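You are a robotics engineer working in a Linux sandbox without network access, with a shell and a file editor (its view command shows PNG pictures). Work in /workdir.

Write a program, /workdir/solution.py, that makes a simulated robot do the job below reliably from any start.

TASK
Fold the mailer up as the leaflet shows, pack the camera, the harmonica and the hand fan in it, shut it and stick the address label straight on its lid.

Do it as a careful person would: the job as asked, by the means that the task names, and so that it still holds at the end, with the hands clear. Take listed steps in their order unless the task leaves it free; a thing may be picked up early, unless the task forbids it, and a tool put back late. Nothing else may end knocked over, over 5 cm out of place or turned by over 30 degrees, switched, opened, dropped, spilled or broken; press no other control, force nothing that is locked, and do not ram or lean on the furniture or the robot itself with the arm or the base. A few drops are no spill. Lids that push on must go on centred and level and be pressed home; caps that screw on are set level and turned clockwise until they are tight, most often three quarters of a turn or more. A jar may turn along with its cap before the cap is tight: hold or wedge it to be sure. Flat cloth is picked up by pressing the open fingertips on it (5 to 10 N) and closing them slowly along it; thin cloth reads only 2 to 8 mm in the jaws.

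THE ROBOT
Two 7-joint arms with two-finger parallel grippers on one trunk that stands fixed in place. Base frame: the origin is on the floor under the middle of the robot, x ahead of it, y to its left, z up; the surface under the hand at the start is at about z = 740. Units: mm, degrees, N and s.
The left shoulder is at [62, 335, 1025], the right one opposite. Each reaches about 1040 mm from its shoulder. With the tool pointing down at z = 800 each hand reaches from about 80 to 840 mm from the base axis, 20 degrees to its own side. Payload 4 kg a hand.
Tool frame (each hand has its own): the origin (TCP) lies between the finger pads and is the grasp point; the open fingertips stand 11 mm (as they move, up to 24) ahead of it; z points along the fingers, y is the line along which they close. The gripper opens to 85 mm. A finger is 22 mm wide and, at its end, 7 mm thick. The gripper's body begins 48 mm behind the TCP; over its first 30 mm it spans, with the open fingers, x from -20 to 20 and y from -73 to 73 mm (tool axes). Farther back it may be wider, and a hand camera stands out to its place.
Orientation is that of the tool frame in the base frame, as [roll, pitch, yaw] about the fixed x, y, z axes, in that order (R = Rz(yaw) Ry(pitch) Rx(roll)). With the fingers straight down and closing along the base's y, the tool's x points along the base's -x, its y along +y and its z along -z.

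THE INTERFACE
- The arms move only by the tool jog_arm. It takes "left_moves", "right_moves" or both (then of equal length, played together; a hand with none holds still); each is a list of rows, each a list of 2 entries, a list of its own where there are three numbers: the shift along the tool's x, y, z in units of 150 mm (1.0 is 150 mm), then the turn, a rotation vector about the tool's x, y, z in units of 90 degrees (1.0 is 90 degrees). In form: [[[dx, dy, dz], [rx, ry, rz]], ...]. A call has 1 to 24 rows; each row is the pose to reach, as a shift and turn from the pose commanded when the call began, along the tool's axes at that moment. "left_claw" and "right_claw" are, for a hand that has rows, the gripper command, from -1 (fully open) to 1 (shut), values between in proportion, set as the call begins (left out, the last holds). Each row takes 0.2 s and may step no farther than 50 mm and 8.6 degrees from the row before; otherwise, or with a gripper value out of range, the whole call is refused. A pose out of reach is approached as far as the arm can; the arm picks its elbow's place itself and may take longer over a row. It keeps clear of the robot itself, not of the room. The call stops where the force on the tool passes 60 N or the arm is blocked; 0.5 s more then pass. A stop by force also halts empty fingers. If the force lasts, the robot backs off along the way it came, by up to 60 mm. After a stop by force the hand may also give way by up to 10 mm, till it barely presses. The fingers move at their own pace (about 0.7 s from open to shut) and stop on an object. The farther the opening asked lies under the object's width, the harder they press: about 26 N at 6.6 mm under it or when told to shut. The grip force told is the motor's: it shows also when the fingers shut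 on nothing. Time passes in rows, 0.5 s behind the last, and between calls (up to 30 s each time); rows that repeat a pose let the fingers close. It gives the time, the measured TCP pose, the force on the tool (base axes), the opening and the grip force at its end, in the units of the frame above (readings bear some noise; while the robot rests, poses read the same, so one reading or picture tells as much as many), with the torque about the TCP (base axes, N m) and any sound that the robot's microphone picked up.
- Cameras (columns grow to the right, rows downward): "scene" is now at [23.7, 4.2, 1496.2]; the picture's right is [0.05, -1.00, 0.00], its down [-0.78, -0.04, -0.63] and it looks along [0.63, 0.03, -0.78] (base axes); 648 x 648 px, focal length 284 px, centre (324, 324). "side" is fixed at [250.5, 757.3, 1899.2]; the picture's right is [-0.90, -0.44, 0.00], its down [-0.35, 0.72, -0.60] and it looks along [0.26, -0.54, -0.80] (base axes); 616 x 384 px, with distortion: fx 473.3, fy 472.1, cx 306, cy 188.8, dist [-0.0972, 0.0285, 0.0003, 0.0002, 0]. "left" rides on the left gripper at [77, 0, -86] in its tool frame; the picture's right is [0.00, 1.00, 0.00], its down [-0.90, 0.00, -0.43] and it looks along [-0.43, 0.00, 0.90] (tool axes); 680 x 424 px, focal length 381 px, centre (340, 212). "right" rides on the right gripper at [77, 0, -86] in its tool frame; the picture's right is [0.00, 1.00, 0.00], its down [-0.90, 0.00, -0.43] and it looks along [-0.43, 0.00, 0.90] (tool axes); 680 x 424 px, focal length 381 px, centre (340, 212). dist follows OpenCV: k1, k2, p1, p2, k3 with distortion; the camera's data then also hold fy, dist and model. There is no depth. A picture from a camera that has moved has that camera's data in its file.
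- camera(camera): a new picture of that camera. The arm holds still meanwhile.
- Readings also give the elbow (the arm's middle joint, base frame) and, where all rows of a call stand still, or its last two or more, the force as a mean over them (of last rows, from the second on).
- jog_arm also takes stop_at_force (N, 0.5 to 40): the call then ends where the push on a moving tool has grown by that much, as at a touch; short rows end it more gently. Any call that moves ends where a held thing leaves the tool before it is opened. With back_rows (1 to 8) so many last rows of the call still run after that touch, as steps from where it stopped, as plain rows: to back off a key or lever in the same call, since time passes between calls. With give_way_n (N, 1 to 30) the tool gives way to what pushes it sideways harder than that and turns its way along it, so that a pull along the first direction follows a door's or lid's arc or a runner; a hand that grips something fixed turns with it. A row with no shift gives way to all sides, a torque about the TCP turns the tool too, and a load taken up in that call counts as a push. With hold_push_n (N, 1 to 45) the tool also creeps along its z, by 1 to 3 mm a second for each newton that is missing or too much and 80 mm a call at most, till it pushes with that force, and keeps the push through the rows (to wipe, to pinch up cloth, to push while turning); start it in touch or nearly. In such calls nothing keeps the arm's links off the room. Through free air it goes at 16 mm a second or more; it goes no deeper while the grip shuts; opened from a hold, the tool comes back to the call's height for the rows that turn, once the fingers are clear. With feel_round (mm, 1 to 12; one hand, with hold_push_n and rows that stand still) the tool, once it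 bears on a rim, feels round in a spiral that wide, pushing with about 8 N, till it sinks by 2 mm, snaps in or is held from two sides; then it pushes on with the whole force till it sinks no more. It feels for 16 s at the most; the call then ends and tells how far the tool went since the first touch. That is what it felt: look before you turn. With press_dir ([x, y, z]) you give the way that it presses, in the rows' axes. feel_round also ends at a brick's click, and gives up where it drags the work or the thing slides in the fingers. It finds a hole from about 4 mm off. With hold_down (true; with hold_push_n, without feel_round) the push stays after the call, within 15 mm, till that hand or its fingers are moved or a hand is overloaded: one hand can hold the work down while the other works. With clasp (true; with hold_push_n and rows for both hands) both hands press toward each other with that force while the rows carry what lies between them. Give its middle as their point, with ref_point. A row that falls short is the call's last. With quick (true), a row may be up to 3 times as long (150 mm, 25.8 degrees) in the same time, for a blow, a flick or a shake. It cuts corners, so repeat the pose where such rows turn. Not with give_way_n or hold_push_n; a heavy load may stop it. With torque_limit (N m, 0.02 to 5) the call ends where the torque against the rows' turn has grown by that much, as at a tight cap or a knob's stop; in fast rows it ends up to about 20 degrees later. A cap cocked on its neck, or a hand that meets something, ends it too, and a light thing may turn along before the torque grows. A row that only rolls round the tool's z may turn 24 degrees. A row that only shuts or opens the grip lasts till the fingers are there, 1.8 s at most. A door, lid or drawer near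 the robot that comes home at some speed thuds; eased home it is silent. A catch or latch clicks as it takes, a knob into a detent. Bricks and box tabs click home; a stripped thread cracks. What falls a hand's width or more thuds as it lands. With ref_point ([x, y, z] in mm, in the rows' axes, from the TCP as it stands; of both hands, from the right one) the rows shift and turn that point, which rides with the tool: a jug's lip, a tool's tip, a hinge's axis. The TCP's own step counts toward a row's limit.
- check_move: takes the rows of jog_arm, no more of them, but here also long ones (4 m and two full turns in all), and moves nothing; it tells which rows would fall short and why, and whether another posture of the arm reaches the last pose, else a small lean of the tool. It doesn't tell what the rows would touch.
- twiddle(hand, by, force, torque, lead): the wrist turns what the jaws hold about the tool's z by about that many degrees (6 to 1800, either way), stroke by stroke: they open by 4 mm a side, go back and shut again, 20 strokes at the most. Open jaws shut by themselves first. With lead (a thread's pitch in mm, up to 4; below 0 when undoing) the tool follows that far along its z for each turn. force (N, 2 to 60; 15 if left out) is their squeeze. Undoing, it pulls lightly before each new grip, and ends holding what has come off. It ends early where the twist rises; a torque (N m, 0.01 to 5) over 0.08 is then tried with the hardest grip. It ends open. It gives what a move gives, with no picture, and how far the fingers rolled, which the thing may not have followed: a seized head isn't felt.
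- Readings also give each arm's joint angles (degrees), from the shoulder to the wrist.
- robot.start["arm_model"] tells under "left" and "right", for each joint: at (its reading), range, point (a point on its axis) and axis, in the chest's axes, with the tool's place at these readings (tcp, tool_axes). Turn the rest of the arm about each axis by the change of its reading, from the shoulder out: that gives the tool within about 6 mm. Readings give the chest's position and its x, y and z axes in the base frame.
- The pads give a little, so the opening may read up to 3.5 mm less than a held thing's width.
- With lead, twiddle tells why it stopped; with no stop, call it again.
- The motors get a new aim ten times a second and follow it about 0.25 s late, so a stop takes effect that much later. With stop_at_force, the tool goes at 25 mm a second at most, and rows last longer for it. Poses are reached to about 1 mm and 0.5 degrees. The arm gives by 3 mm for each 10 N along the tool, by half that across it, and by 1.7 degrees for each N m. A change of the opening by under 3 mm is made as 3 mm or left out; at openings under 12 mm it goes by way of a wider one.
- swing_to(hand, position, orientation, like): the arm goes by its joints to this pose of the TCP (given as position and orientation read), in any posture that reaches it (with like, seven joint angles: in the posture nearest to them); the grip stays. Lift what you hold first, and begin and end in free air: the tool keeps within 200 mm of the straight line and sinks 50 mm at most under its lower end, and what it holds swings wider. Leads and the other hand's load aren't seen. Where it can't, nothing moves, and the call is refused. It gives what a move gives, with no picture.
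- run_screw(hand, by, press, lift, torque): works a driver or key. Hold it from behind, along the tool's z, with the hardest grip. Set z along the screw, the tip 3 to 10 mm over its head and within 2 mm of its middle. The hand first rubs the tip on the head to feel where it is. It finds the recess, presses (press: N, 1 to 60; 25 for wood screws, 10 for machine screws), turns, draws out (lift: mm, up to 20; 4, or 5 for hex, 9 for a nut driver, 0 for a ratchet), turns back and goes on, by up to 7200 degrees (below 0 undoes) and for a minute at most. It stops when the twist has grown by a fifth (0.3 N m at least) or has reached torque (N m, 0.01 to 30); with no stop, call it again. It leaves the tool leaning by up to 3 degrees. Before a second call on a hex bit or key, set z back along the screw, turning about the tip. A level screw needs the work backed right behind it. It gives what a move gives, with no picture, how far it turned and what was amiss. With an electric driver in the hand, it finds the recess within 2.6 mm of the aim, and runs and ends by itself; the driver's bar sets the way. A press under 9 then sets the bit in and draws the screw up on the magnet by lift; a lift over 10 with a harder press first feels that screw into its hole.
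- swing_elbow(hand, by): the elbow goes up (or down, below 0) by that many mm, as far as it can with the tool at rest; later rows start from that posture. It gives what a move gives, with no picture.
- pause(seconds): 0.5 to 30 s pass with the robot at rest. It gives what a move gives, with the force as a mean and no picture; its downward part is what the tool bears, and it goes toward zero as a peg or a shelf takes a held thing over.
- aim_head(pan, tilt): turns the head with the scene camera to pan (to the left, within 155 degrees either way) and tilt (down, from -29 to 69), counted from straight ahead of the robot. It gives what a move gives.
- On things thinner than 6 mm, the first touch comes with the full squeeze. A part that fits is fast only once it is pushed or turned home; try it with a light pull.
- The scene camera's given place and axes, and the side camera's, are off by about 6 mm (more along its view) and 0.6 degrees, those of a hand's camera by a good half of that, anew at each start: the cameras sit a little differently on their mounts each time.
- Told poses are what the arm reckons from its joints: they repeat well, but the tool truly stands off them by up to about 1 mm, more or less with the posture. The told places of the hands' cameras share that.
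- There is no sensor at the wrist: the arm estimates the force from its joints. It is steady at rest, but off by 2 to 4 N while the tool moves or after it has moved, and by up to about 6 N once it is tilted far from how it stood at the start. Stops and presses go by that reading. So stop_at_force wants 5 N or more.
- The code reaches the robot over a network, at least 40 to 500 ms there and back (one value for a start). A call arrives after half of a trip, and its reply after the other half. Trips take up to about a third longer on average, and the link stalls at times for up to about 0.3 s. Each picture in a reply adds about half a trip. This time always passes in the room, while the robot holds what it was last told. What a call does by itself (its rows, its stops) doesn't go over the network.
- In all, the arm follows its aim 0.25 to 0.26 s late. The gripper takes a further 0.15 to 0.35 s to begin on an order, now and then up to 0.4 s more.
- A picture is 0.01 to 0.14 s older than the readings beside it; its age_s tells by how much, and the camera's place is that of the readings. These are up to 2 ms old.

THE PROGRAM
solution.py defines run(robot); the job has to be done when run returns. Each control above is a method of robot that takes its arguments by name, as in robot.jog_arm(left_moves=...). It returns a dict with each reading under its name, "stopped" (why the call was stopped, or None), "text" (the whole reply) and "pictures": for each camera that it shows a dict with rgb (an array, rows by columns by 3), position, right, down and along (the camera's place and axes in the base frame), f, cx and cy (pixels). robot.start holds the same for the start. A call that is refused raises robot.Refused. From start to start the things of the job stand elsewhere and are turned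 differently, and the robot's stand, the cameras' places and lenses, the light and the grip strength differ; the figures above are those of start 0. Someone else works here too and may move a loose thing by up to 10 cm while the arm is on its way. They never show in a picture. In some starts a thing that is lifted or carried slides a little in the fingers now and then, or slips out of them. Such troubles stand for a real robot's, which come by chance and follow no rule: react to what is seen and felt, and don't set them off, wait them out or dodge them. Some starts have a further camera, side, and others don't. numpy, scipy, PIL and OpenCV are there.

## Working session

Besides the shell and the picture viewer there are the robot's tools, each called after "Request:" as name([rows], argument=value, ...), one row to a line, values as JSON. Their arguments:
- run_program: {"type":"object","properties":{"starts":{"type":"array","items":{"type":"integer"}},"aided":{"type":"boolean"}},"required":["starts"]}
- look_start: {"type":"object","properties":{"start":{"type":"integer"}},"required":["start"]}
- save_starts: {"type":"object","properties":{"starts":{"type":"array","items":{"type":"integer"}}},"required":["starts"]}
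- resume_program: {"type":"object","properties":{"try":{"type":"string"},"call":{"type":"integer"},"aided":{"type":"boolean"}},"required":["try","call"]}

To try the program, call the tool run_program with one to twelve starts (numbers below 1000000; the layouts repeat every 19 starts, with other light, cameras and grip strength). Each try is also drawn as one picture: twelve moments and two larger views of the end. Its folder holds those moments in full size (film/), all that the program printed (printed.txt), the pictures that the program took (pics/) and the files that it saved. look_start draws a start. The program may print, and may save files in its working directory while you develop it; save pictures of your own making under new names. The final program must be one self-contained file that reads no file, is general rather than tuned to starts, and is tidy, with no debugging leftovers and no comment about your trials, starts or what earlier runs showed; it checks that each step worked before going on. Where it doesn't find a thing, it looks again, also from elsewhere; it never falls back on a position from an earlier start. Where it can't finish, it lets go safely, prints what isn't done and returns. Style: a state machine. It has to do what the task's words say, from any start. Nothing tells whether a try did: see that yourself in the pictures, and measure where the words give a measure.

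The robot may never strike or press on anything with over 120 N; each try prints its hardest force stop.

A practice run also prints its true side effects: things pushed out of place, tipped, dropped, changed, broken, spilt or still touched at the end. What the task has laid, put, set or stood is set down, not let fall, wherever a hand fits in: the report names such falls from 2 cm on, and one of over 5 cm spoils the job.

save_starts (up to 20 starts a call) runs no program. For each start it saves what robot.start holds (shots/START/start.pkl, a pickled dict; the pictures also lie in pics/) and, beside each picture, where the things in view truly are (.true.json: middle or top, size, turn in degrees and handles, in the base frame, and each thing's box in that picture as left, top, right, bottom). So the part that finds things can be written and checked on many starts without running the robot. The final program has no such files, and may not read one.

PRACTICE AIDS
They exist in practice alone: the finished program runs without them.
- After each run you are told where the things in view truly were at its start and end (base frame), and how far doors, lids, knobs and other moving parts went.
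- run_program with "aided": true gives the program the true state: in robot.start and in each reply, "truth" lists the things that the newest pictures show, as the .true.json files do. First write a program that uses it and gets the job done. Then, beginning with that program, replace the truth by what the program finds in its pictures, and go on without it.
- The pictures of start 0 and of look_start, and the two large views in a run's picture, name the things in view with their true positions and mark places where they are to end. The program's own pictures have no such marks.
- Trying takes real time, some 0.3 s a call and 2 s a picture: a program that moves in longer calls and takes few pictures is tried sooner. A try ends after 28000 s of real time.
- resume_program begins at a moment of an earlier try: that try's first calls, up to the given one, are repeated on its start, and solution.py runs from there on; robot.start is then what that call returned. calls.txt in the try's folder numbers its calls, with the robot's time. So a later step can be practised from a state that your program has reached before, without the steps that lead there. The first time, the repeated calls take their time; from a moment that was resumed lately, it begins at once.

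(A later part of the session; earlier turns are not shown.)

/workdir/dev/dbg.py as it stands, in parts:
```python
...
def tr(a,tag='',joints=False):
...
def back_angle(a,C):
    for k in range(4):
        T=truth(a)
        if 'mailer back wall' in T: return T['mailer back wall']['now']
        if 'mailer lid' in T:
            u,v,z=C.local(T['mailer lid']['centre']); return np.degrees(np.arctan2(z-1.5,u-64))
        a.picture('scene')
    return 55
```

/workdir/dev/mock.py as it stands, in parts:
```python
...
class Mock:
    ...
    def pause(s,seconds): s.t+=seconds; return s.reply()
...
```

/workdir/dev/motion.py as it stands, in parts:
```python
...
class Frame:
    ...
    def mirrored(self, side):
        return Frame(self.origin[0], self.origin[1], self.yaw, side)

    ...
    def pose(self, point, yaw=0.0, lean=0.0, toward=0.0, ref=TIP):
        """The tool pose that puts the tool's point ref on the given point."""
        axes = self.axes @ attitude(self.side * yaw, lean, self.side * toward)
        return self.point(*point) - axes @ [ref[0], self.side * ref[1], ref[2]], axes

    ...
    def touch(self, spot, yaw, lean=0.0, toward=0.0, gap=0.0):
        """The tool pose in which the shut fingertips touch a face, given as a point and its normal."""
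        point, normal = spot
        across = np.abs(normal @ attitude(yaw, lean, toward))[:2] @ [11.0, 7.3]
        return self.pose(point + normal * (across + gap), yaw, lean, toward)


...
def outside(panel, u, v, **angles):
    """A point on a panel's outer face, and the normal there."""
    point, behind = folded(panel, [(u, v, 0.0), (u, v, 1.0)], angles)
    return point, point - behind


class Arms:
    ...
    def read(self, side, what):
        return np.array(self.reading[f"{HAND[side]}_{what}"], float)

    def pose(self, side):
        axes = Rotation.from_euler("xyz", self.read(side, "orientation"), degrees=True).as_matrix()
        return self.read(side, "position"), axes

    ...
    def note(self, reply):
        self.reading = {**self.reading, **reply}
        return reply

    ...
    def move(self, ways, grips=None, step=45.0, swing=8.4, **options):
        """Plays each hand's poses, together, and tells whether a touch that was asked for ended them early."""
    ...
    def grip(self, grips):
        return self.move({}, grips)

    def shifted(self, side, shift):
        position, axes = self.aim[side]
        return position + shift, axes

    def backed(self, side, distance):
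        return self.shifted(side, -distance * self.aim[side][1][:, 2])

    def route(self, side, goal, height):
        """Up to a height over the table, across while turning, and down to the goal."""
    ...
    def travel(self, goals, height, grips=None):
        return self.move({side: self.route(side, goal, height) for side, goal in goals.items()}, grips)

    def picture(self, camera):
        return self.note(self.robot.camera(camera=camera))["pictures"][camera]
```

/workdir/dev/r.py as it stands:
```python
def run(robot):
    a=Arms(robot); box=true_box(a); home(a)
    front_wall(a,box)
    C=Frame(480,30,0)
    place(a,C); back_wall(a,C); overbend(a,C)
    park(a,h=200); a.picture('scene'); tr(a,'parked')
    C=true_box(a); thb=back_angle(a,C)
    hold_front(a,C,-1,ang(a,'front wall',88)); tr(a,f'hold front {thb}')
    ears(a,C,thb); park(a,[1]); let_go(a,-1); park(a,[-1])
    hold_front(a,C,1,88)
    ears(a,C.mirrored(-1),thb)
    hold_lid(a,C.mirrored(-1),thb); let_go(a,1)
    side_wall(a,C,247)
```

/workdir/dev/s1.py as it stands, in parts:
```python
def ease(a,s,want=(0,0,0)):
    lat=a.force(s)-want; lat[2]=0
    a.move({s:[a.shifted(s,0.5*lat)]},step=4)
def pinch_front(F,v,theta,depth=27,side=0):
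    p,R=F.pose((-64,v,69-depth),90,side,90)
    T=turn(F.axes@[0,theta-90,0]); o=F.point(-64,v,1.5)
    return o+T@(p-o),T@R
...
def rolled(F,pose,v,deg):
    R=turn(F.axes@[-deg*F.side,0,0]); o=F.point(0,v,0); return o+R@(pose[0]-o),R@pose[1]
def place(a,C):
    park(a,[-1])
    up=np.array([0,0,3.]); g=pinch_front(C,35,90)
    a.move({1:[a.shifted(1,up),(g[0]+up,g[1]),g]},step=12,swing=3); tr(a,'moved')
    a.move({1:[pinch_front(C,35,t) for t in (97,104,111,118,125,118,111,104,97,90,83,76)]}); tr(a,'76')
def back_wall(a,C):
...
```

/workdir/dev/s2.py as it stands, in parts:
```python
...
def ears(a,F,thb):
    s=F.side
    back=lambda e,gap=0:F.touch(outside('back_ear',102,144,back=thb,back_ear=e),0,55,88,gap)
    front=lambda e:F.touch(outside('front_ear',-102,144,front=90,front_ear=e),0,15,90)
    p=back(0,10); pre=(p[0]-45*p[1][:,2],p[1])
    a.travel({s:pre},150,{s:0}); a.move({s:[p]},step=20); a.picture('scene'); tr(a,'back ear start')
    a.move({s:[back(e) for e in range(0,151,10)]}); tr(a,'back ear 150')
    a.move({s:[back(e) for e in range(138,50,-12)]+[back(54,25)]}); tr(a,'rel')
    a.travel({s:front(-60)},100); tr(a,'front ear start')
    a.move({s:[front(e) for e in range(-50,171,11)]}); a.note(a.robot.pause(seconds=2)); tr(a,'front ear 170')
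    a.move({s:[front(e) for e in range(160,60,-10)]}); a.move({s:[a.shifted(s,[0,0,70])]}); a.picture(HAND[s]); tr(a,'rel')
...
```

Request:
run_program(starts=[18], aided=true)

```text
start 18: the program crashed; ended at 183 s after 85 calls; force stops 0; side effects: return box front is still touched; picture: runs/028_start18/film.png
truly, at the start (base frame, mm): mailer middle [478.0, 45.0, 741.0], turned -92.0 degrees; camera middle [452.0, -350.0, 750.0], turned 123.0 degrees; mailer inside top [482.0, 45.0, 743.0], turned -92.0 degrees; harmonica middle [566.0, -276.0, 749.0], turned -61.0 degrees; hand fan middle [787.0, -295.0, 748.0], turned 117.0 degrees; address label middle [469.0, 398.0, 815.0], turned -85.0 degrees; mailer left wall top middle [485.0, 220.0, 741.0], turned to 0.0 degrees (shut 90.0, open 0.0); mailer left outer wall middle [484.0, 183.0, 741.0], turned to 0.0 degrees (shut 90.0, open 0.0); mailer left inner wall middle [487.0, 258.0, 741.0], turned to 0.0 degrees (shut 90.0, open 0.0); mailer right inner wall middle [470.0, -168.0, 741.0], turned to 0.0 degrees (shut 90.0, open 0.0); mailer left back ear middle [580.0, 170.0, 741.0], turned to 0.0 degrees (shut 90.0, open 0.0); mailer right wall top middle [471.0, -131.0, 741.0], turned to 0.0 degrees (shut 90.0, open 0.0); mailer left front ear middle [386.0, 177.0, 741.0], turned to -0.0 degrees (shut 90.0, open 0.0); label feeder middle [507.0, 401.0, 777.0], turned -85.0 degrees; mailer right outer wall middle [473.0, -93.0, 741.0], turned to 0.0 degrees (shut 90.0, open 0.0); mailer back wall middle [577.0, 41.0, 741.0], turned to -0.0 degrees (shut 90.0, open 0.0)
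truly, at the end (base frame, mm): mailer middle [488.0, 38.0, 742.0], turned -86.0 degrees; camera middle [452.0, -350.0, 750.0], turned 123.0 degrees; mailer inside top [492.0, 39.0, 743.0], turned -86.0 degrees; harmonica middle [566.0, -276.0, 749.0], turned -61.0 degrees; hand fan middle [787.0, -295.0, 748.0], turned 117.0 degrees; address label middle [469.0, 398.0, 815.0], turned -85.0 degrees; mailer left front ear middle [446.0, 133.0, 775.0], turned to 94.7 degrees (shut 90.0, open 0.0); mailer front wall middle [425.0, 34.0, 776.0], turned to 89.7 degrees (shut 90.0, open 0.0); mailer right lid wing middle [660.0, -67.0, 829.0], turned to 10.1 degrees (shut 90.0, open 0.0); mailer left outer wall middle [479.0, 176.0, 742.0], turned to 0.2 degrees (shut 90.0, open 0.0); mailer left wall top middle [476.0, 214.0, 742.0], turned to 1.0 degrees (shut 90.0, open 0.0); mailer left back ear middle [553.0, 154.0, 783.0], turned to 68.3 degrees (shut 90.0, open 0.0); mailer tuck flap middle [726.0, 55.0, 884.0], turned to -0.0 degrees (shut 90.0, open 0.0); mailer right front ear middle [460.0, -61.0, 775.0], turned to 95.1 degrees (shut 90.0, open 0.0); mailer back wall middle [579.0, 45.0, 764.0], turned to 39.7 degrees (shut 90.0, open 0.0); mailer lid middle [654.0, 50.0, 825.0], turned to -0.2 degrees (shut 90.0, open 0.0)
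truly, parts that move: mailer left wall top turns from 90 (shut) to 0 (open) degrees: 0 at the start, 0 to 1.9 on the way, 1 at the end; mailer left outer wall turns from 90 (shut) to 0 (open) degrees: 0 at the start, 0 to 1.9 on the way, 0.2 at the end; mailer left inner wall turns from 90 (shut) to 0 (open) degrees: 0 at the start, 0 to 1.2 on the way, 1.1 at the end; mailer right inner wall turns from 90 (shut) to 0 (open) degrees: 0 at the start, -0.1 to 0 on the way, -0.1 at the end; mailer left back ear turns from 90 (shut) to 0 (open) degrees: 0 at the start, -3.1 to 135.4 on the way, 68.3 at the end; mailer right wall top turns from 90 (shut) to 0 (open) degrees: 0 at the start, -0.1 to 0 on the way, -0.1 at the end; mailer left front ear turns from 90 (shut) to 0 (open) degrees: -0 at the start, -76 to 168.8 on the way, 94.7 at the end; mailer right outer wall turns from 90 (shut) to 0 (open) degrees: 0 at the start, -0.2 to 0.5 on the way, 0.2 at the end
front 55 t112 Lfear=-41 M[488,38,742]y4t0 Rfear=-41 Rwing=10 bwall=42 fwall=90 FL[-2,0,-1] FR[-1,-2,5]
back ear start t116 Lbear=-3 M[487,32,742]y2t0 Rfear=-41 bwall=37 fwall=91 FL[2,12,5] FR[-4,-8,3] left OFF 10mm 1deg
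back ear 150 t121 Lbear=135 M[489,38,742]y4t0 Rfear=-41 bwall=40 fwall=90 FL[-4,3,0] FR[-1,-1,1]
rel t123 Lbear=68 Lfear=-41 M[488,38,742]y4t0 Rfear=-41 fwall=90 FL[-1,1,-1] FR[-2,0,0]
front ear start t126 Lfear=-41 M[488,38,742]y4t0 Rfear=-41 bwall=40 fwall=90 FL[-1,2,0] FR[0,0,0]
front ear 170 t133 Lbear=68 Lfear=168 M[488,39,742]y4t0 Rfear=-41 bwall=40 fwall=90 FL[1,0,-1] FR[-1,-1,2]
rel t137 Lbear=68 Lfear=95 M[488,38,742]y4t0 Rfear=-41 bwall=40 fwall=90 FL[-1,0,-1] FR[-1,-1,3]
back ear start t158 Lbear=68 Lfear=95 M[486,45,741]y6t0 Rbear=-3 Rwing=10 fwall=91 FL[-5,5,4] FR[4,-12,5]
back ear 150 t162 Lfear=95 M[489,39,742]y4t0 Rbear=135 Rwing=10 bwall=39 fwall=90 FL[-1,2,0] FR[0,-3,2]
rel t165 Lbear=68 Lfear=95 M[488,39,742]y4t0 Rbear=68 Rwing=10 fwall=90 FL[-1,2,0] FR[0,-3,0]
front ear start t167 Lbear=68 Lfear=95 M[488,38,742]y4t0 Rfear=-41 bwall=39 fwall=90 FL[-1,1,-1] FR[-1,0,2]
front ear 170 t175 Lbear=68 Lfear=95 M[488,38,742]y4t0 Rbear=68 Rfear=169 bwall=40 fwall=90 FL[-2,0,0] FR[0,0,1]
rel t179 Lbear=68 Lfear=95 M[488,38,742]y4t0 Rbear=68 Rfear=95 fwall=90 FL[-1,1,0] FR[-1,-1,2]
SHORT ['right hand out of reach, approached as far as the arm can: row 17 (row 17: joint 4 at its end (1 is at the shoulder); short by 11.0 mm and 5.0 degrees)']
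Traceback (most recent call last):
  File "solution.py", line 376, in run
    hold_lid(a,C.mirrored(-1),thb); let_go(a,1)
    ~~~~~~~~^^^^^^^^^^^^^^^^^^^^^^
  File "solution.py", line 345, in hold_lid
    a.travel({s:pinch_lid(H,-25,back=thb)},200,{s:50}); a.move({s:[pinch_lid(H,back=thb)]},step=15); a.picture('scene'); tr(a,'at lid'); a.grip({s:0})
    ~~~~~~~~^^^^^^^^^^^^^^^^^^^^^^^^^^^^^^^^^^^^^^^^^^
  File "solution.py", line 210, in travel
    return self.move({side: self.route(side, goal, height) for side, goal in goals.items()}, grips)
           ~~~~~~~~~^^^^^^^^^^^^^^^^^^^^^^^^^^^^^^^^^^^^^^^^^^^^^^^^^^^^^^^^^^^^^^^^^^^^^^^^^^^^^^^
  File "solution.py", line 180, in move
    raise Trouble("a hand could not reach its pose")
<run_path>.Trouble: a hand could not reach its pose
```

```bash
cd /workdir; d=$(ls -d runs/* | tail -1); head -c 4300 $d/printed.txt | tail -n +9 | cut -c1-200
```

```text
3.2
moved t35 M[481,31,742]y0t0 fwall=89 FL[0,2,2] FR[-1,0,1]
76 t38 M[481,32,742]y0t0 fwall=76 FL[1,2,1] FR[0,0,2]
under t45 Lout=2 Ltop=2 M[481,38,782]y1t11 Rwing=2 fwall=72 FL[-1,2,-1] FR[1,-6,-1]
lowered t47 M[482,34,754]y2t11 Rwing=6 fwall=86 FL[1,3,3] FR[0,-5,0]
held t57 M[490,37,742]y4t0 Rwing=25 bwall=12 fwall=59 lid=2 FL[-1,2,24] FR[-1,-5,0]
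108 t60 M[489,38,741]y4t0 Rwing=22 bwall=108 fwall=59 lid=5 FL[-1,4,24] FR[4,-1,4]
relaxed t64 M[489,37,741]y4t0 Rwing=10 bwall=44 fwall=59 FL[-1,4,24] FR[-1,-3,1]
pre t76 M[489,37,741]y4t0 bwall=44 fwall=58 FL[-2,0,20] FR[0,0,-2]
138 t79 M[489,37,741]y4t0 bwall=44 fwall=128 FL[-2,0,20] FR[0,0,5]
150 t81 Lfear=-7 M[489,37,741]y4t0 Rfear=-7 bwall=44 fwall=139 FL[-1,0,20] FR[-4,1,8]
162 t83 Lfear=-29 M[489,37,741]y4t0 Rfear=-29 bwall=44 fwall=148 FL[-1,0,20] FR[-7,0,16]
174 t85 Lfear=-74 M[489,37,741]y4t0 Rfear=-74 bwall=44 fwall=160 FL[-1,0,20] FR[-4,0,17]
held t88 Lfear=-76 M[489,37,741]y4t0 Rfear=-76 bwall=44 fwall=161 FL[-1,0,20] FR[-4,0,16]
rel t93 Lfear=-41 M[489,37,741]y4t0 Rfear=-41 bwall=44 fwall=93 FL[-2,0,20] FR[-2,0,0]
parked t103 Lfear=-41 M[488,38,741]y4t0 Rfear=-41 FL[-2,1,0] FR[0,0,1] r[19,13,37,97,-8,71,175]
hold front 55 t112 Lfear=-41 M[488,38,742]y4t0 Rfear=-41 Rwing=10 bwall=42 fwall=90 FL[-2,0,-1] FR[-1,-2,5]
back ear start t116 Lbear=-3 M[487,32,742]y2t0 Rfear=-41 bwall=37 fwall=91 FL[2,12,5] FR[-4,-8,3] left OFF 10mm 1deg
back ear 150 t121 Lbear=135 M[489,38,742]y4t0 Rfear=-41 bwall=40 fwall=90 FL[-4,3,0] FR[-1,-1,1]
rel t123 Lbear=68 Lfear=-41 M[488,38,742]y4t0 Rfear=-41 fwall=90 FL[-1,1,-1] FR[-2,0,0]
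front ear start t126 Lfear=-41 M[488,38,742]y4t0 Rfear=-41 bwall=40 fwall=90 FL[-1,2,0] FR[0,0,0]
front ear 170 t133 Lbear=68 Lfear=168 M[488,39,742]y4t0 Rfear=-41 bwall=40 fwall=90 FL[1,0,-1] FR[-1,-1,2]
rel t137 Lbear=68 Lfear=95 M[488,38,742]y4t0 Rfear=-41 bwall=40 fwall=90 FL[-1,0,-1] FR[-1,-1,3]
back ear start t158 Lbear=68 Lfear=95 M[486,45,741]y6t0 Rbear=-3 Rwing=10 fwall=91 FL[-5,5,4] FR[4,-12,5]
back ear 150 t162 Lfear=95 M[489,39,742]y4t0 Rbear=135 Rwing=10 bwall=39 fwall=90 FL[-1,2,0] FR[0,-3,2]
rel t165 Lbear=68 Lfear=95 M[488,39,742]y4t0 Rbear=68 Rwing=10 fwall=90 FL[-1,2,0] FR[0,-3,0]
front ear start t167 Lbear=68 Lfear=95 M[488,38,742]y4t0 Rfear=-41 bwall=39 fwall=90 FL[-1,1,-1] FR[-1,0,2]
front ear 170 t175 Lbear=68 Lfear=95 M[488,38,742]y4t0 Rbear=68 Rfear=169 bwall=40 fwall=90 FL[-2,0,0] FR[0,0,1]
rel t179 Lbear=68 Lfear=95 M[488,38,742]y4t0 Rbear=68 Rfear=95 fwall=90 FL[-1,1,0] FR[-1,-1,2]
SHORT ['right hand out of reach, approached as far as the arm can: row 17 (row 17: joint 4 at its end (1 is at the shoulder); short by 11.0 mm and 5.0 degrees)']
Traceback (most recent call last):
  File "solution.py", line 376, in run
    hold_lid(a,C.mirrored(-1),thb); let_go(a,1)
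    ~~~~~~~~^^^^^^^^^^^^^^^^^^^^^^
  File "solution.py", line 345, in hold_lid
    a.travel({s:pinch_lid(H,-25,back=thb)},200,{s:50}); a.move({s:[pinch_lid(H,back=thb)]},step=15); a.picture('scene'); tr(a,'at lid'); a.grip({s:0})
    ~~~~~~~~^^^^^^^^^^^^^^^^^^^^^^^^^^^^^^^^^^^^^^^^^^
  File "solution.py", line 210, in travel
    return self.move({side: self.route(side, goal, height) for side, goal in goals.items()}, grips)
           ~~~~~~~~~^^^^^^^^^^^^^^^^^^^^^^^^^^^^^^^^^^^^^^^^^^^^^^^^^^^^^^^^^^^^^^^^^^^^^^^^^^^^^^^
  File "solution.py", line 180, in move
    raise Trouble("a hand could not reach its pose")
<run_path>.Trouble: a hand could not reach its pose
```

```bash
cd /workdir; python3 - <<'E'
s=open('dev/s1.py').read()
a=s.index("    a.move({1:[pinch_front(C,35,t) for t in (97")
s=s[:a]+'''    a.move({1:[pinch_front(C,35,t) for t in (97,104,111,118,125,132,124,116,108,100,92,84,76,68)]}); tr(a,'68')
def back_wall(a,C):
    g=a.aim[1]; F=C.mirrored(-1)
    def back(th,v=88):
        k=lambda *y:np.interp(th,[13,60,90,112,140],y)
        return F.touch(outside('back',190,v,back=th),90,k(65,68,60,52,40),k(90,72,65,60,60))
    a.move({1:[rolled(C,g,247,4),rolled(C,g,247,8)]},step=12)
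    a.travel({-1:back(10,v=180)},120,{-1:0})
    a.move({-1:[back(10,v=134)]},step=20); tr(a,'under')
    a.move({1:[rolled(C,g,247,4),g]},step=12); tr(a,'lowered')
    a.grip({1:40}); a.move({1:[a.backed(1,55)]}); tr(a,'let go')
    hold=lambda z:C.pose((-25,10,z),0,36,97)
    a.travel({1:hold(40)},100,{1:0}); a.move({1:[hold(15),hold(-8)]},step=6); ease(a,1); a.picture('scene'); tr(a,'held')
    a.move({-1:[back(13,v=110),back(18)]},step=12)
    a.move({-1:[back(t) for t in range(24,105,8)]}); tr(a,'104')
    hold2=lambda z:C.pose((-5,182,z),0,35,90)
    a.move({1:[hold(10),hold(40),hold2(45),hold2(12)]}); a.move({1:[hold2(-8)]},step=6); ease(a,1); a.picture('scene'); tr(a,'held2')
    a.move({-1:[back(t) for t in range(110,147,6)]}); a.note(a.robot.pause(seconds=5)); tr(a,'146')
    a.move({-1:[back(t) for t in range(140,69,-5)]+[back(66,v=200)]}); tr(a,'done')
def overbend(a,C):
    F=C.mirrored(-1)
    push=lambda t,r=57:F.touch(outside('front',-64-r,35,front=t),270,np.interp(t,[70,150],[20,15]),180)
    a.move({-1:[a.backed(-1,60)]})
    a.move({-1:a.route(-1,F.pose((-110,200,130),180,10,120),130)+[push(56,62)]}); a.picture('scene'); tr(a,'pre')
    a.move({-1:[push(t) for t in range(62,143,8)]}); tr(a,'142')
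    a.move({-1:[push(t) for t in range(145,175,3)]}); a.note(a.robot.pause(seconds=2)); tr(a,'held')
    a.move({-1:[push(t) for t in range(166,75,-6)]+[push(76,110)]}); tr(a,'rel')
    a.move({1:[a.shifted(1,[0,0,25])]}); a.move({1:[a.backed(1,100)]})
'''
s=s.replace("a.move({-1:a.route(-1,F.pose((-110,200,130),180,10,120),130)+[push(56,62)]});","a.travel({-1:F.pose((-90,190,130),180,10,120)},130); a.travel({-1:push(56,62)},130);")
open('dev/s1.py','w').write(s)
E
sed -i 's/return 55/return 72/' dev/dbg.py; sed -i 's/p=back(0,10)/p=back(0,18)/' dev/s2.py
cat dev/motion.py dev/dbg.py dev/s1.py dev/s2.py dev/r.py > solution.py; python3 dev/mock.py 478,35,-2 | tail -n +4
cat > dev/last.sh <<'E'
d=$(ls -d /workdir/runs/* | tail -1); echo $d; python3 - "$d" "${1:-0}" <<'P'
import sys
t=open(sys.argv[1]+'/printed.txt').read(); t=t[:max(0,len(t)-1900)]
print('\n'.join(l[:220] for l in t.split('\n')[int(sys.argv[2]):]))
P
E
```

```text
moved; 68;    !! {'left wrist straight': 2}
under;    !! {'left wrist straight': 4}
lowered; let go;    !! {'left wrist straight': 3, 'left body low': 7}
   !! {'left wrist straight': 3, 'left body low': 7}
held; 104;    !! {'left wrist straight': 7}
held2; 146; done; pre; 142; held; rel; parked; hold front 72; back ear start; back ear 150; rel; front ear start; front ear 170; rel; back ear start; back ear 150; rel; front ear start; front ear 170; rel; at lid; lid up 0.0; under; down; 90; opened; over; b15 W49/49; b28 W45/45; b40 W39/39; b52 W33/33; b62 W27/27; b72 W21/21; b80 W17/17; shut 0.0; open; up; t 191.49999999999994
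```

Request:
run_program(starts=[18], aided=true)

```text
start 18: the program crashed; ended at 165 s after 76 calls; force stops 0; side effects: return box left front ear is still touched; picture: runs/029_start18/film.png
truly, at the start (base frame, mm): mailer middle [478.0, 45.0, 741.0], turned -92.0 degrees; camera middle [452.0, -350.0, 750.0], turned 123.0 degrees; mailer inside top [482.0, 45.0, 743.0], turned -92.0 degrees; harmonica middle [566.0, -276.0, 749.0], turned -61.0 degrees; hand fan middle [787.0, -295.0, 748.0], turned 117.0 degrees; address label middle [469.0, 398.0, 815.0], turned -85.0 degrees; mailer left wall top middle [485.0, 220.0, 741.0], turned to 0.0 degrees (shut 90.0, open 0.0); mailer left outer wall middle [484.0, 183.0, 741.0], turned to 0.0 degrees (shut 90.0, open 0.0); mailer left inner wall middle [487.0, 258.0, 741.0], turned to 0.0 degrees (shut 90.0, open 0.0); mailer right inner wall middle [470.0, -168.0, 741.0], turned to 0.0 degrees (shut 90.0, open 0.0); mailer left back ear middle [580.0, 170.0, 741.0], turned to 0.0 degrees (shut 90.0, open 0.0); mailer right wall top middle [471.0, -131.0, 741.0], turned to 0.0 degrees (shut 90.0, open 0.0); mailer left front ear middle [386.0, 177.0, 741.0], turned to -0.0 degrees (shut 90.0, open 0.0); label feeder middle [507.0, 401.0, 777.0], turned -85.0 degrees; mailer right outer wall middle [473.0, -93.0, 741.0], turned to 0.0 degrees (shut 90.0, open 0.0); mailer back wall middle [577.0, 41.0, 741.0], turned to -0.0 degrees (shut 90.0, open 0.0)
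truly, at the end (base frame, mm): mailer middle [400.0, 24.0, 755.0], turned -102.0 degrees; camera middle [452.0, -350.0, 750.0], turned 123.0 degrees; mailer inside top [404.0, 23.0, 756.0], turned -102.0 degrees; harmonica middle [566.0, -276.0, 749.0], turned -61.0 degrees; hand fan middle [787.0, -295.0, 748.0], turned 117.0 degrees; address label middle [469.0, 398.0, 815.0], turned -85.0 degrees; mailer left front ear middle [375.0, 129.0, 809.0], turned to 94.9 degrees (shut 90.0, open 0.0); mailer left outer wall middle [428.0, 159.0, 755.0], turned to 0.6 degrees (shut 90.0, open 0.0); mailer left wall top middle [435.0, 196.0, 756.0], turned to 1.0 degrees (shut 90.0, open 0.0); mailer front wall middle [328.0, 39.0, 801.0], turned to 60.9 degrees (shut 90.0, open 0.0); mailer left inner wall middle [443.0, 233.0, 757.0], turned to 0.3 degrees (shut 90.0, open 0.0); mailer left back ear middle [518.0, 131.0, 750.0], turned to -0.4 degrees (shut 90.0, open 0.0); mailer back wall middle [494.0, 5.0, 751.0], turned to 27.2 degrees (shut 90.0, open 0.0); mailer right front ear middle [303.0, -87.0, 800.0], turned to -0.0 degrees (shut 90.0, open 0.0); mailer left lid wing middle [610.0, 101.0, 776.0], turned to 0.9 degrees (shut 90.0, open 0.0); mailer right outer wall middle [371.0, -111.0, 755.0], turned to -0.0 degrees (shut 90.0, open 0.0)
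truly, parts that move: mailer left wall top turns from 90 (shut) to 0 (open) degrees: 0 at the start, 0 to 1.2 on the way, 1 at the end; mailer left outer wall turns from 90 (shut) to 0 (open) degrees: 0 at the start, -0.1 to 1.7 on the way, 0.6 at the end; mailer left inner wall turns from 90 (shut) to 0 (open) degrees: 0 at the start, 0 to 0.4 on the way, 0.3 at the end; mailer right inner wall turns from 90 (shut) to 0 (open) degrees: 0 at the start, 0 to 0 on the way, 0 at the end; mailer left back ear turns from 90 (shut) to 0 (open) degrees: 0 at the start, -1.7 to 0.2 on the way, -0.4 at the end; mailer right wall top turns from 90 (shut) to 0 (open) degrees: 0 at the start, 0 to 0 on the way, -0 at the end; mailer left front ear turns from 90 (shut) to 0 (open) degrees: -0 at the start, -0 to 168.6 on the way, 94.9 at the end; mailer right outer wall turns from 90 (shut) to 0 (open) degrees: 0 at the start, 0 to 0.5 on the way, -0 at the end
ll=60 FL[-6,2,-2] FR[4,1,27] right OFF 19mm 2deg
pinched t26 M[480,45,741]y-3t0 fwall=89 FL[0,2,0] FR[4,0,27] right OFF 19mm 2deg
3.2
moved t36 M[481,30,742]y0t0 fwall=89 FL[-2,2,3] FR[-1,1,2]
68 t39 M[481,32,742]y0t0 fwall=68 FL[1,1,2] FR[0,0,0]
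under t46 Lout=2 M[481,34,771]y0t8 fwall=65 FL[0,0,0] FR[0,-3,2]
lowered t47 M[481,32,747]y1t5 Rwing=4 fwall=73 FL[0,4,2] FR[-2,-4,1]
let go t50 Lout=2 M[481,32,749]y1t4 Rwing=4 fwall=63 FL[0,2,-1] FR[-1,-3,1]
held t58 M[481,33,741]y1t0 Rwing=11 bwall=7 fwall=62 lid=2 FL[0,2,25] FR[-2,-4,1]
104 t63 M[485,40,741]y6t0 Rwing=16 bwall=105 fwall=62 lid=6 FL[0,6,26] FR[2,-1,1]
held2 t68 M[398,72,742]y-22t0 Rwing=10 FL[-1,-1,25] FR[0,-1,1]
146 t76 M[398,72,742]y-22t0 Rwing=14 bwall=77 lid=4 FL[-1,-1,26] FR[0,-2,2]
done t80 M[398,72,742]y-22t0 Rwing=10 bwall=43 FL[-1,0,26] FR[-1,-3,2]
pre t89 M[398,72,742]y-22t0 fwall=61 FL[-1,-1,26] FR[0,-1,0]
142 t92 M[398,72,742]y-22t0 Rwing=10 bwall=43 FL[-1,0,26] FR[0,1,-1]
held t97 M[398,72,742]y-22t0 Rwing=10 bwall=14 FL[-1,0,26] FR[0,0,2]
rel t102 M[398,72,742]y-22t0 fwall=61 FL[-1,0,25] FR[1,0,1]
parked t112 M[397,73,742]y-21t0 Rwing=10 fwall=61 FL[-1,0,-1] FR[-1,0,-1] r[8,12,24,97,-5,71,171]
hold front 72 t124 M[397,73,742]y-21t0 bwall=25 fwall=90 FL[-2,1,0] FR[-1,-1,3]
back ear start t129 Lbear=-2 M[397,73,741]y-21t0 bwall=23 fwall=90 FL[-2,1,0] FR[0,-2,5] l[-36,100,-94,68,46,82,173]
back ear 150 t133 M[397,73,741]y-21t0 bwall=25 fwall=90 FL[-2,1,1] FR[0,-2,5]
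rel t135 M[397,73,742]y-21t0 fwall=90 FL[-4,-1,1] FR[0,-2,5] l[-42,100,-94,77,46,82,170]
front ear start t138 M[397,73,742]y-21t0 bwall=25 fwall=90 FL[-2,1,1] FR[-1,0,4]
front ear 170 t145 Lfear=169 M[396,73,742]y-21t0 bwall=27 fwall=90 FL[1,0,0] FR[-1,-1,2]
rel t149 Lfear=95 M[397,73,741]y-21t0 bwall=28 fwall=90 FL[-1,1,-1] FR[0,-2,5]
Traceback (most recent call last):
  File "solution.py", line 375, in run
    hold_front(a,C,1,88)
    ~~~~~~~~~~^^^^^^^^^^
  File "solution.py", line 326, in hold_front
    a.move({s:[pinch_front(H,55,90,27,15)]},step=12,swing=5)
    ~~~~~~^^^^^^^^^^^^^^^^^^^^^^^^^^^^^^^^^^^^^^^^^^^^^^^^^^
  File "solution.py", line 170, in move
    raise Trouble(stopped)
<run_path>.Trouble: stopped in row 1 (left hand): the held thing left the tool; the commanded pose is now the measured one
```

```bash
sh /workdir/dev/last.sh 9
```

```text
/workdir/runs/029_start18
moved t36 M[481,30,742]y0t0 fwall=89 FL[-2,2,3] FR[-1,1,2]
68 t39 M[481,32,742]y0t0 fwall=68 FL[1,1,2] FR[0,0,0]
under t46 Lout=2 M[481,34,771]y0t8 fwall=65 FL[0,0,0] FR[0,-3,2]
lowered t47 M[481,32,747]y1t5 Rwing=4 fwall=73 FL[0,4,2] FR[-2,-4,1]
let go t50 Lout=2 M[481,32,749]y1t4 Rwing=4 fwall=63 FL[0,2,-1] FR[-1,-3,1]
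held t58 M[481,33,741]y1t0 Rwing=11 bwall=7 fwall=62 lid=2 FL[0,2,25] FR[-2,-4,1]
104 t63 M[485,40,741]y6t0 Rwing=16 bwall=105 fwall=62 lid=6 F
```

```bash
cd /workdir && ls && ls dev && wc -l dev/*.py && cat dev/motion.py
```

```text
dev
pics
runs
shots
solution.py
start0
tools_dump.py
v
dbg.py
e1.py
e2.py
e3.py
e4.py
e5.py
e6.py
e7.py
edge0.py
geo.py
kin.py
last.sh
lay.py
lib0.py
mock.py
mont.py
motion.py
r.py
s1.py
s2.py
   49 dev/dbg.py
   15 dev/e1.py
   24 dev/e2.py
   23 dev/e3.py
   26 dev/e4.py
   20 dev/e5.py
   50 dev/e6.py
   85 dev/e7.py
   12 dev/edge0.py
   28 dev/geo.py
   31 dev/kin.py
   15 dev/lay.py
   95 dev/lib0.py
   77 dev/mock.py
   13 dev/mont.py
  213 dev/motion.py
   13 dev/r.py
   60 dev/s1.py
   43 dev/s2.py
  892 total
import math

import cv2
import numpy as np
from scipy.spatial.transform import Rotation

TABLE = 740.0
HAND = {1: "left", -1: "right"}
DOWN = np.diag([-1.0, 1.0, -1.0])
HOME_JOINTS = [5.0, 30.0, -30.0, 75.0, 15.0, 80.0, 145.0]


class Trouble(Exception):
    """A step did not work out."""


def sin(degrees):
    return math.sin(math.radians(degrees))


def cos(degrees):
    return math.cos(math.radians(degrees))


def wrap(degrees, period=360.0):
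    return (degrees + period / 2) % period - period / 2


def turn(vector):
    """Rotation matrix of a rotation vector in degrees."""
    return Rotation.from_rotvec(np.radians(vector)).as_matrix()


def attitude(yaw, lean=0.0, toward=0.0):
    """Fingers down and turned by yaw, then the wrist leant toward an azimuth."""
    return turn([-lean * sin(toward), lean * cos(toward), 0]) @ turn([0, 0, yaw]) @ DOWN


def split_attitude(axes, side):
    """Yaw, within the range of that arm's wrist, and the lean as a rotation vector."""
    back = -axes[:, 2]
    across = math.hypot(back[0], back[1])
    tilt = np.array([-back[1], back[0], 0]) * math.degrees(math.atan2(across, back[2])) / max(across, 1e-9)
    flat = turn(-tilt) @ axes @ DOWN
    yaw = math.degrees(math.atan2(flat[1, 0], flat[0, 0]))
    return side * ((side * yaw + 45) % 360 - 45), tilt


def tip_reach(opening):
    """How far the fingertips stand ahead of the TCP."""
    return math.sqrt(57.5 ** 2 - (opening / 2 - 5.7) ** 2) - 33


TIP = (0.0, 0.0, tip_reach(0))


class Frame:
    """Axes on the table: u ahead, v to the left (to the right when mirrored), z up."""

    def __init__(self, x, y, yaw, side=1):
        self.origin = np.array([x, y, TABLE])
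        self.yaw = yaw
        self.side = side
        self.axes = turn([0, 0, yaw])

    def mirrored(self, side):
        return Frame(self.origin[0], self.origin[1], self.yaw, side)

    def point(self, u, v, z):
        return self.origin + self.axes @ [u, self.side * v, z]

    def local(self, point):
        return (np.asarray(point) - self.origin) @ self.axes * [1, self.side, 1]

    def pose(self, point, yaw=0.0, lean=0.0, toward=0.0, ref=TIP):
        """The tool pose that puts the tool's point ref on the given point."""
        axes = self.axes @ attitude(self.side * yaw, lean, self.side * toward)
        return self.point(*point) - axes @ [ref[0], self.side * ref[1], ref[2]], axes

    def pinch(self, tip, back, camera):
        """The tool pose with the shut fingertips at a point, given the ways to the wrist and to the camera."""
        z, x = (self.axes @ (np.array(way, float) * [1, self.side, 1]) for way in (-np.array(back), camera))
        return self.point(*tip) - TIP[2] * z, np.column_stack([x, np.cross(z, x), z])

    def touch(self, spot, yaw, lean=0.0, toward=0.0, gap=0.0):
        """The tool pose in which the shut fingertips touch a face, given as a point and its normal."""
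        point, normal = spot
        across = np.abs(normal @ attitude(yaw, lean, toward))[:2] @ [11.0, 7.3]
        return self.pose(point + normal * (across + gap), yaw, lean, toward)


# Each panel's parent, the sheet axis (0 is u, 1 is v) that crosses its crease, and the crease's place on that axis.
CREASES = {"front": ("base", 0, -64.0), "back": ("base", 0, 64.0), "lid": ("back", 0, 133.0), "flap": ("lid", 0, 257.3),
           "front_ear": ("front", 1, 100.0), "back_ear": ("back", 1, 100.0), "wing": ("lid", 1, 92.4),
           "outer": ("base", 1, 103.2), "top": ("outer", 1, 172.3), "inner": ("top", 1, 179.2)}


def folded(panel, points, angles):
    """Where points of the flat sheet get to when the creases are bent by these angles."""
    points = np.array(points, float)
    while panel != "base":
        parent, axis, place = CREASES[panel]
        outward = np.eye(3)[axis] * np.sign(place)
        pivot = outward * abs(place) + [0, 0, 1.5]
        points = (points - pivot) @ turn(np.cross(outward, [0, 0, 1]) * angles.get(panel, 0.0)).T + pivot
        panel = parent
    return points


def outside(panel, u, v, **angles):
    """A point on a panel's outer face, and the normal there."""
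    point, behind = folded(panel, [(u, v, 0.0), (u, v, 1.0)], angles)
    return point, point - behind


class Arms:
    """Moves the two hands, named by their side (1 left, -1 right), through poses in the base frame."""

    def __init__(self, robot):
        self.robot = robot
        self.reading = robot.start
        self.aim = {side: self.pose(side) for side in HAND}

    def read(self, side, what):
        return np.array(self.reading[f"{HAND[side]}_{what}"], float)

    def pose(self, side):
        axes = Rotation.from_euler("xyz", self.read(side, "orientation"), degrees=True).as_matrix()
        return self.read(side, "position"), axes

    def force(self, side):
        return self.read(side, "contact_force")

    def opening(self, side):
        return float(self.read(side, "grip_width"))

    def note(self, reply):
        self.reading = {**self.reading, **reply}
        return reply

    def steps(self, side, way, step, swing):
        poses = []
        start, axes = self.aim[side]
        for goal, goal_axes in way:
            spin = Rotation.from_matrix(axes.T @ goal_axes).as_rotvec(degrees=True)
            count = max(1, math.ceil(max(np.linalg.norm(goal - start) / step, np.linalg.norm(spin) / swing) - 1e-6))
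            poses += [(start + (goal - start) * i / count, axes @ turn(spin * i / count)) for i in range(1, count + 1)]
            start, axes = goal, goal_axes
        return poses

    def rows(self, side, poses):
        start, axes = self.aim[side]
        return [[((p - start) @ axes / 150).tolist(),
                 (Rotation.from_matrix(axes.T @ r).as_rotvec(degrees=True) / 90).tolist()] for p, r in poses]

    def move(self, ways, grips=None, step=45.0, swing=8.4, **options):
        """Plays each hand's poses, together, and tells whether a touch that was asked for ended them early."""
        grips = dict(grips or {})
        ways = {side: ways.get(side) or [self.aim[side]] for side in {*ways, *grips}}
        for _ in range(12):
            paths = {side: self.steps(side, way, step, swing) for side, way in ways.items()}
            length = min(24, max(map(len, paths.values())))
            call = {HAND[side] + "_moves": self.rows(side, (path + path[-1:] * length)[:length]) for side, path in paths.items()}
            call.update({HAND[side] + "_claw": float(np.clip(1 - width / 42.5, -1, 1)) for side, width in grips.items()})
            stopped = self.note(self.robot.jog_arm(**call, **options))["stopped"]
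            if stopped:
                self.aim = {side: self.pose(side) for side in HAND}
                if "stop_at_force" in options:
                    return True
                raise Trouble(stopped)
            self.aim.update({side: path[:length][-1] for side, path in paths.items()})
            short = [side for side in paths if self.fell_short(side)]
            self.aim.update({side: self.pose(side) for side in short})
            if "short by" in self.reading["text"]: print("SHORT", [l[:260] for l in self.reading["text"].split("\n") if "short by" in l])
            grips, ways = {}, {side: path[length:] for side, path in paths.items() if path[length:]}
            if any(side not in ways for side in short):
                break
            if not ways:
                return False
        raise Trouble("a hand could not reach its pose")

    def fell_short(self, side):
        (position, axes), (aim, aim_axes) = self.pose(side), self.aim[side]
        load = np.linalg.norm(self.force(side))
        twist = math.degrees(Rotation.from_matrix(axes.T @ aim_axes).magnitude())
        return np.linalg.norm(position - aim) > 5 + 0.8 * load or twist > 3 + 0.15 * load

    def grip(self, grips):
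        return self.move({}, grips)

    def shifted(self, side, shift):
        position, axes = self.aim[side]
        return position + shift, axes

    def backed(self, side, distance):
        return self.shifted(side, -distance * self.aim[side][1][:, 2])

    def route(self, side, goal, height):
        """Up to a height over the table, across while turning, and down to the goal."""
        start, axes = self.aim[side]
        a, b = (np.array([p[0], p[1], max(p[2], TABLE + height)]) for p in (start, goal[0]))
        (yaw_a, tilt_a), (yaw_b, tilt_b) = split_attitude(axes, side), split_attitude(goal[1], side)
        spin = math.hypot(yaw_b - yaw_a, np.linalg.norm(tilt_b - tilt_a))
        count = max(1, math.ceil(max(np.linalg.norm(b - a) / 44, spin / 8)))
        way = [(a + (b - a) * k, turn(tilt_a + (tilt_b - tilt_a) * k) @ attitude(yaw_a + (yaw_b - yaw_a) * k))
               for k in np.linspace(0, 1, count + 1)]
        return way + [goal]

    def travel(self, goals, height, grips=None):
        return self.move({side: self.route(side, goal, height) for side, goal in goals.items()}, grips)

    def picture(self, camera):
        return self.note(self.robot.camera(camera=camera))["pictures"][camera]
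```

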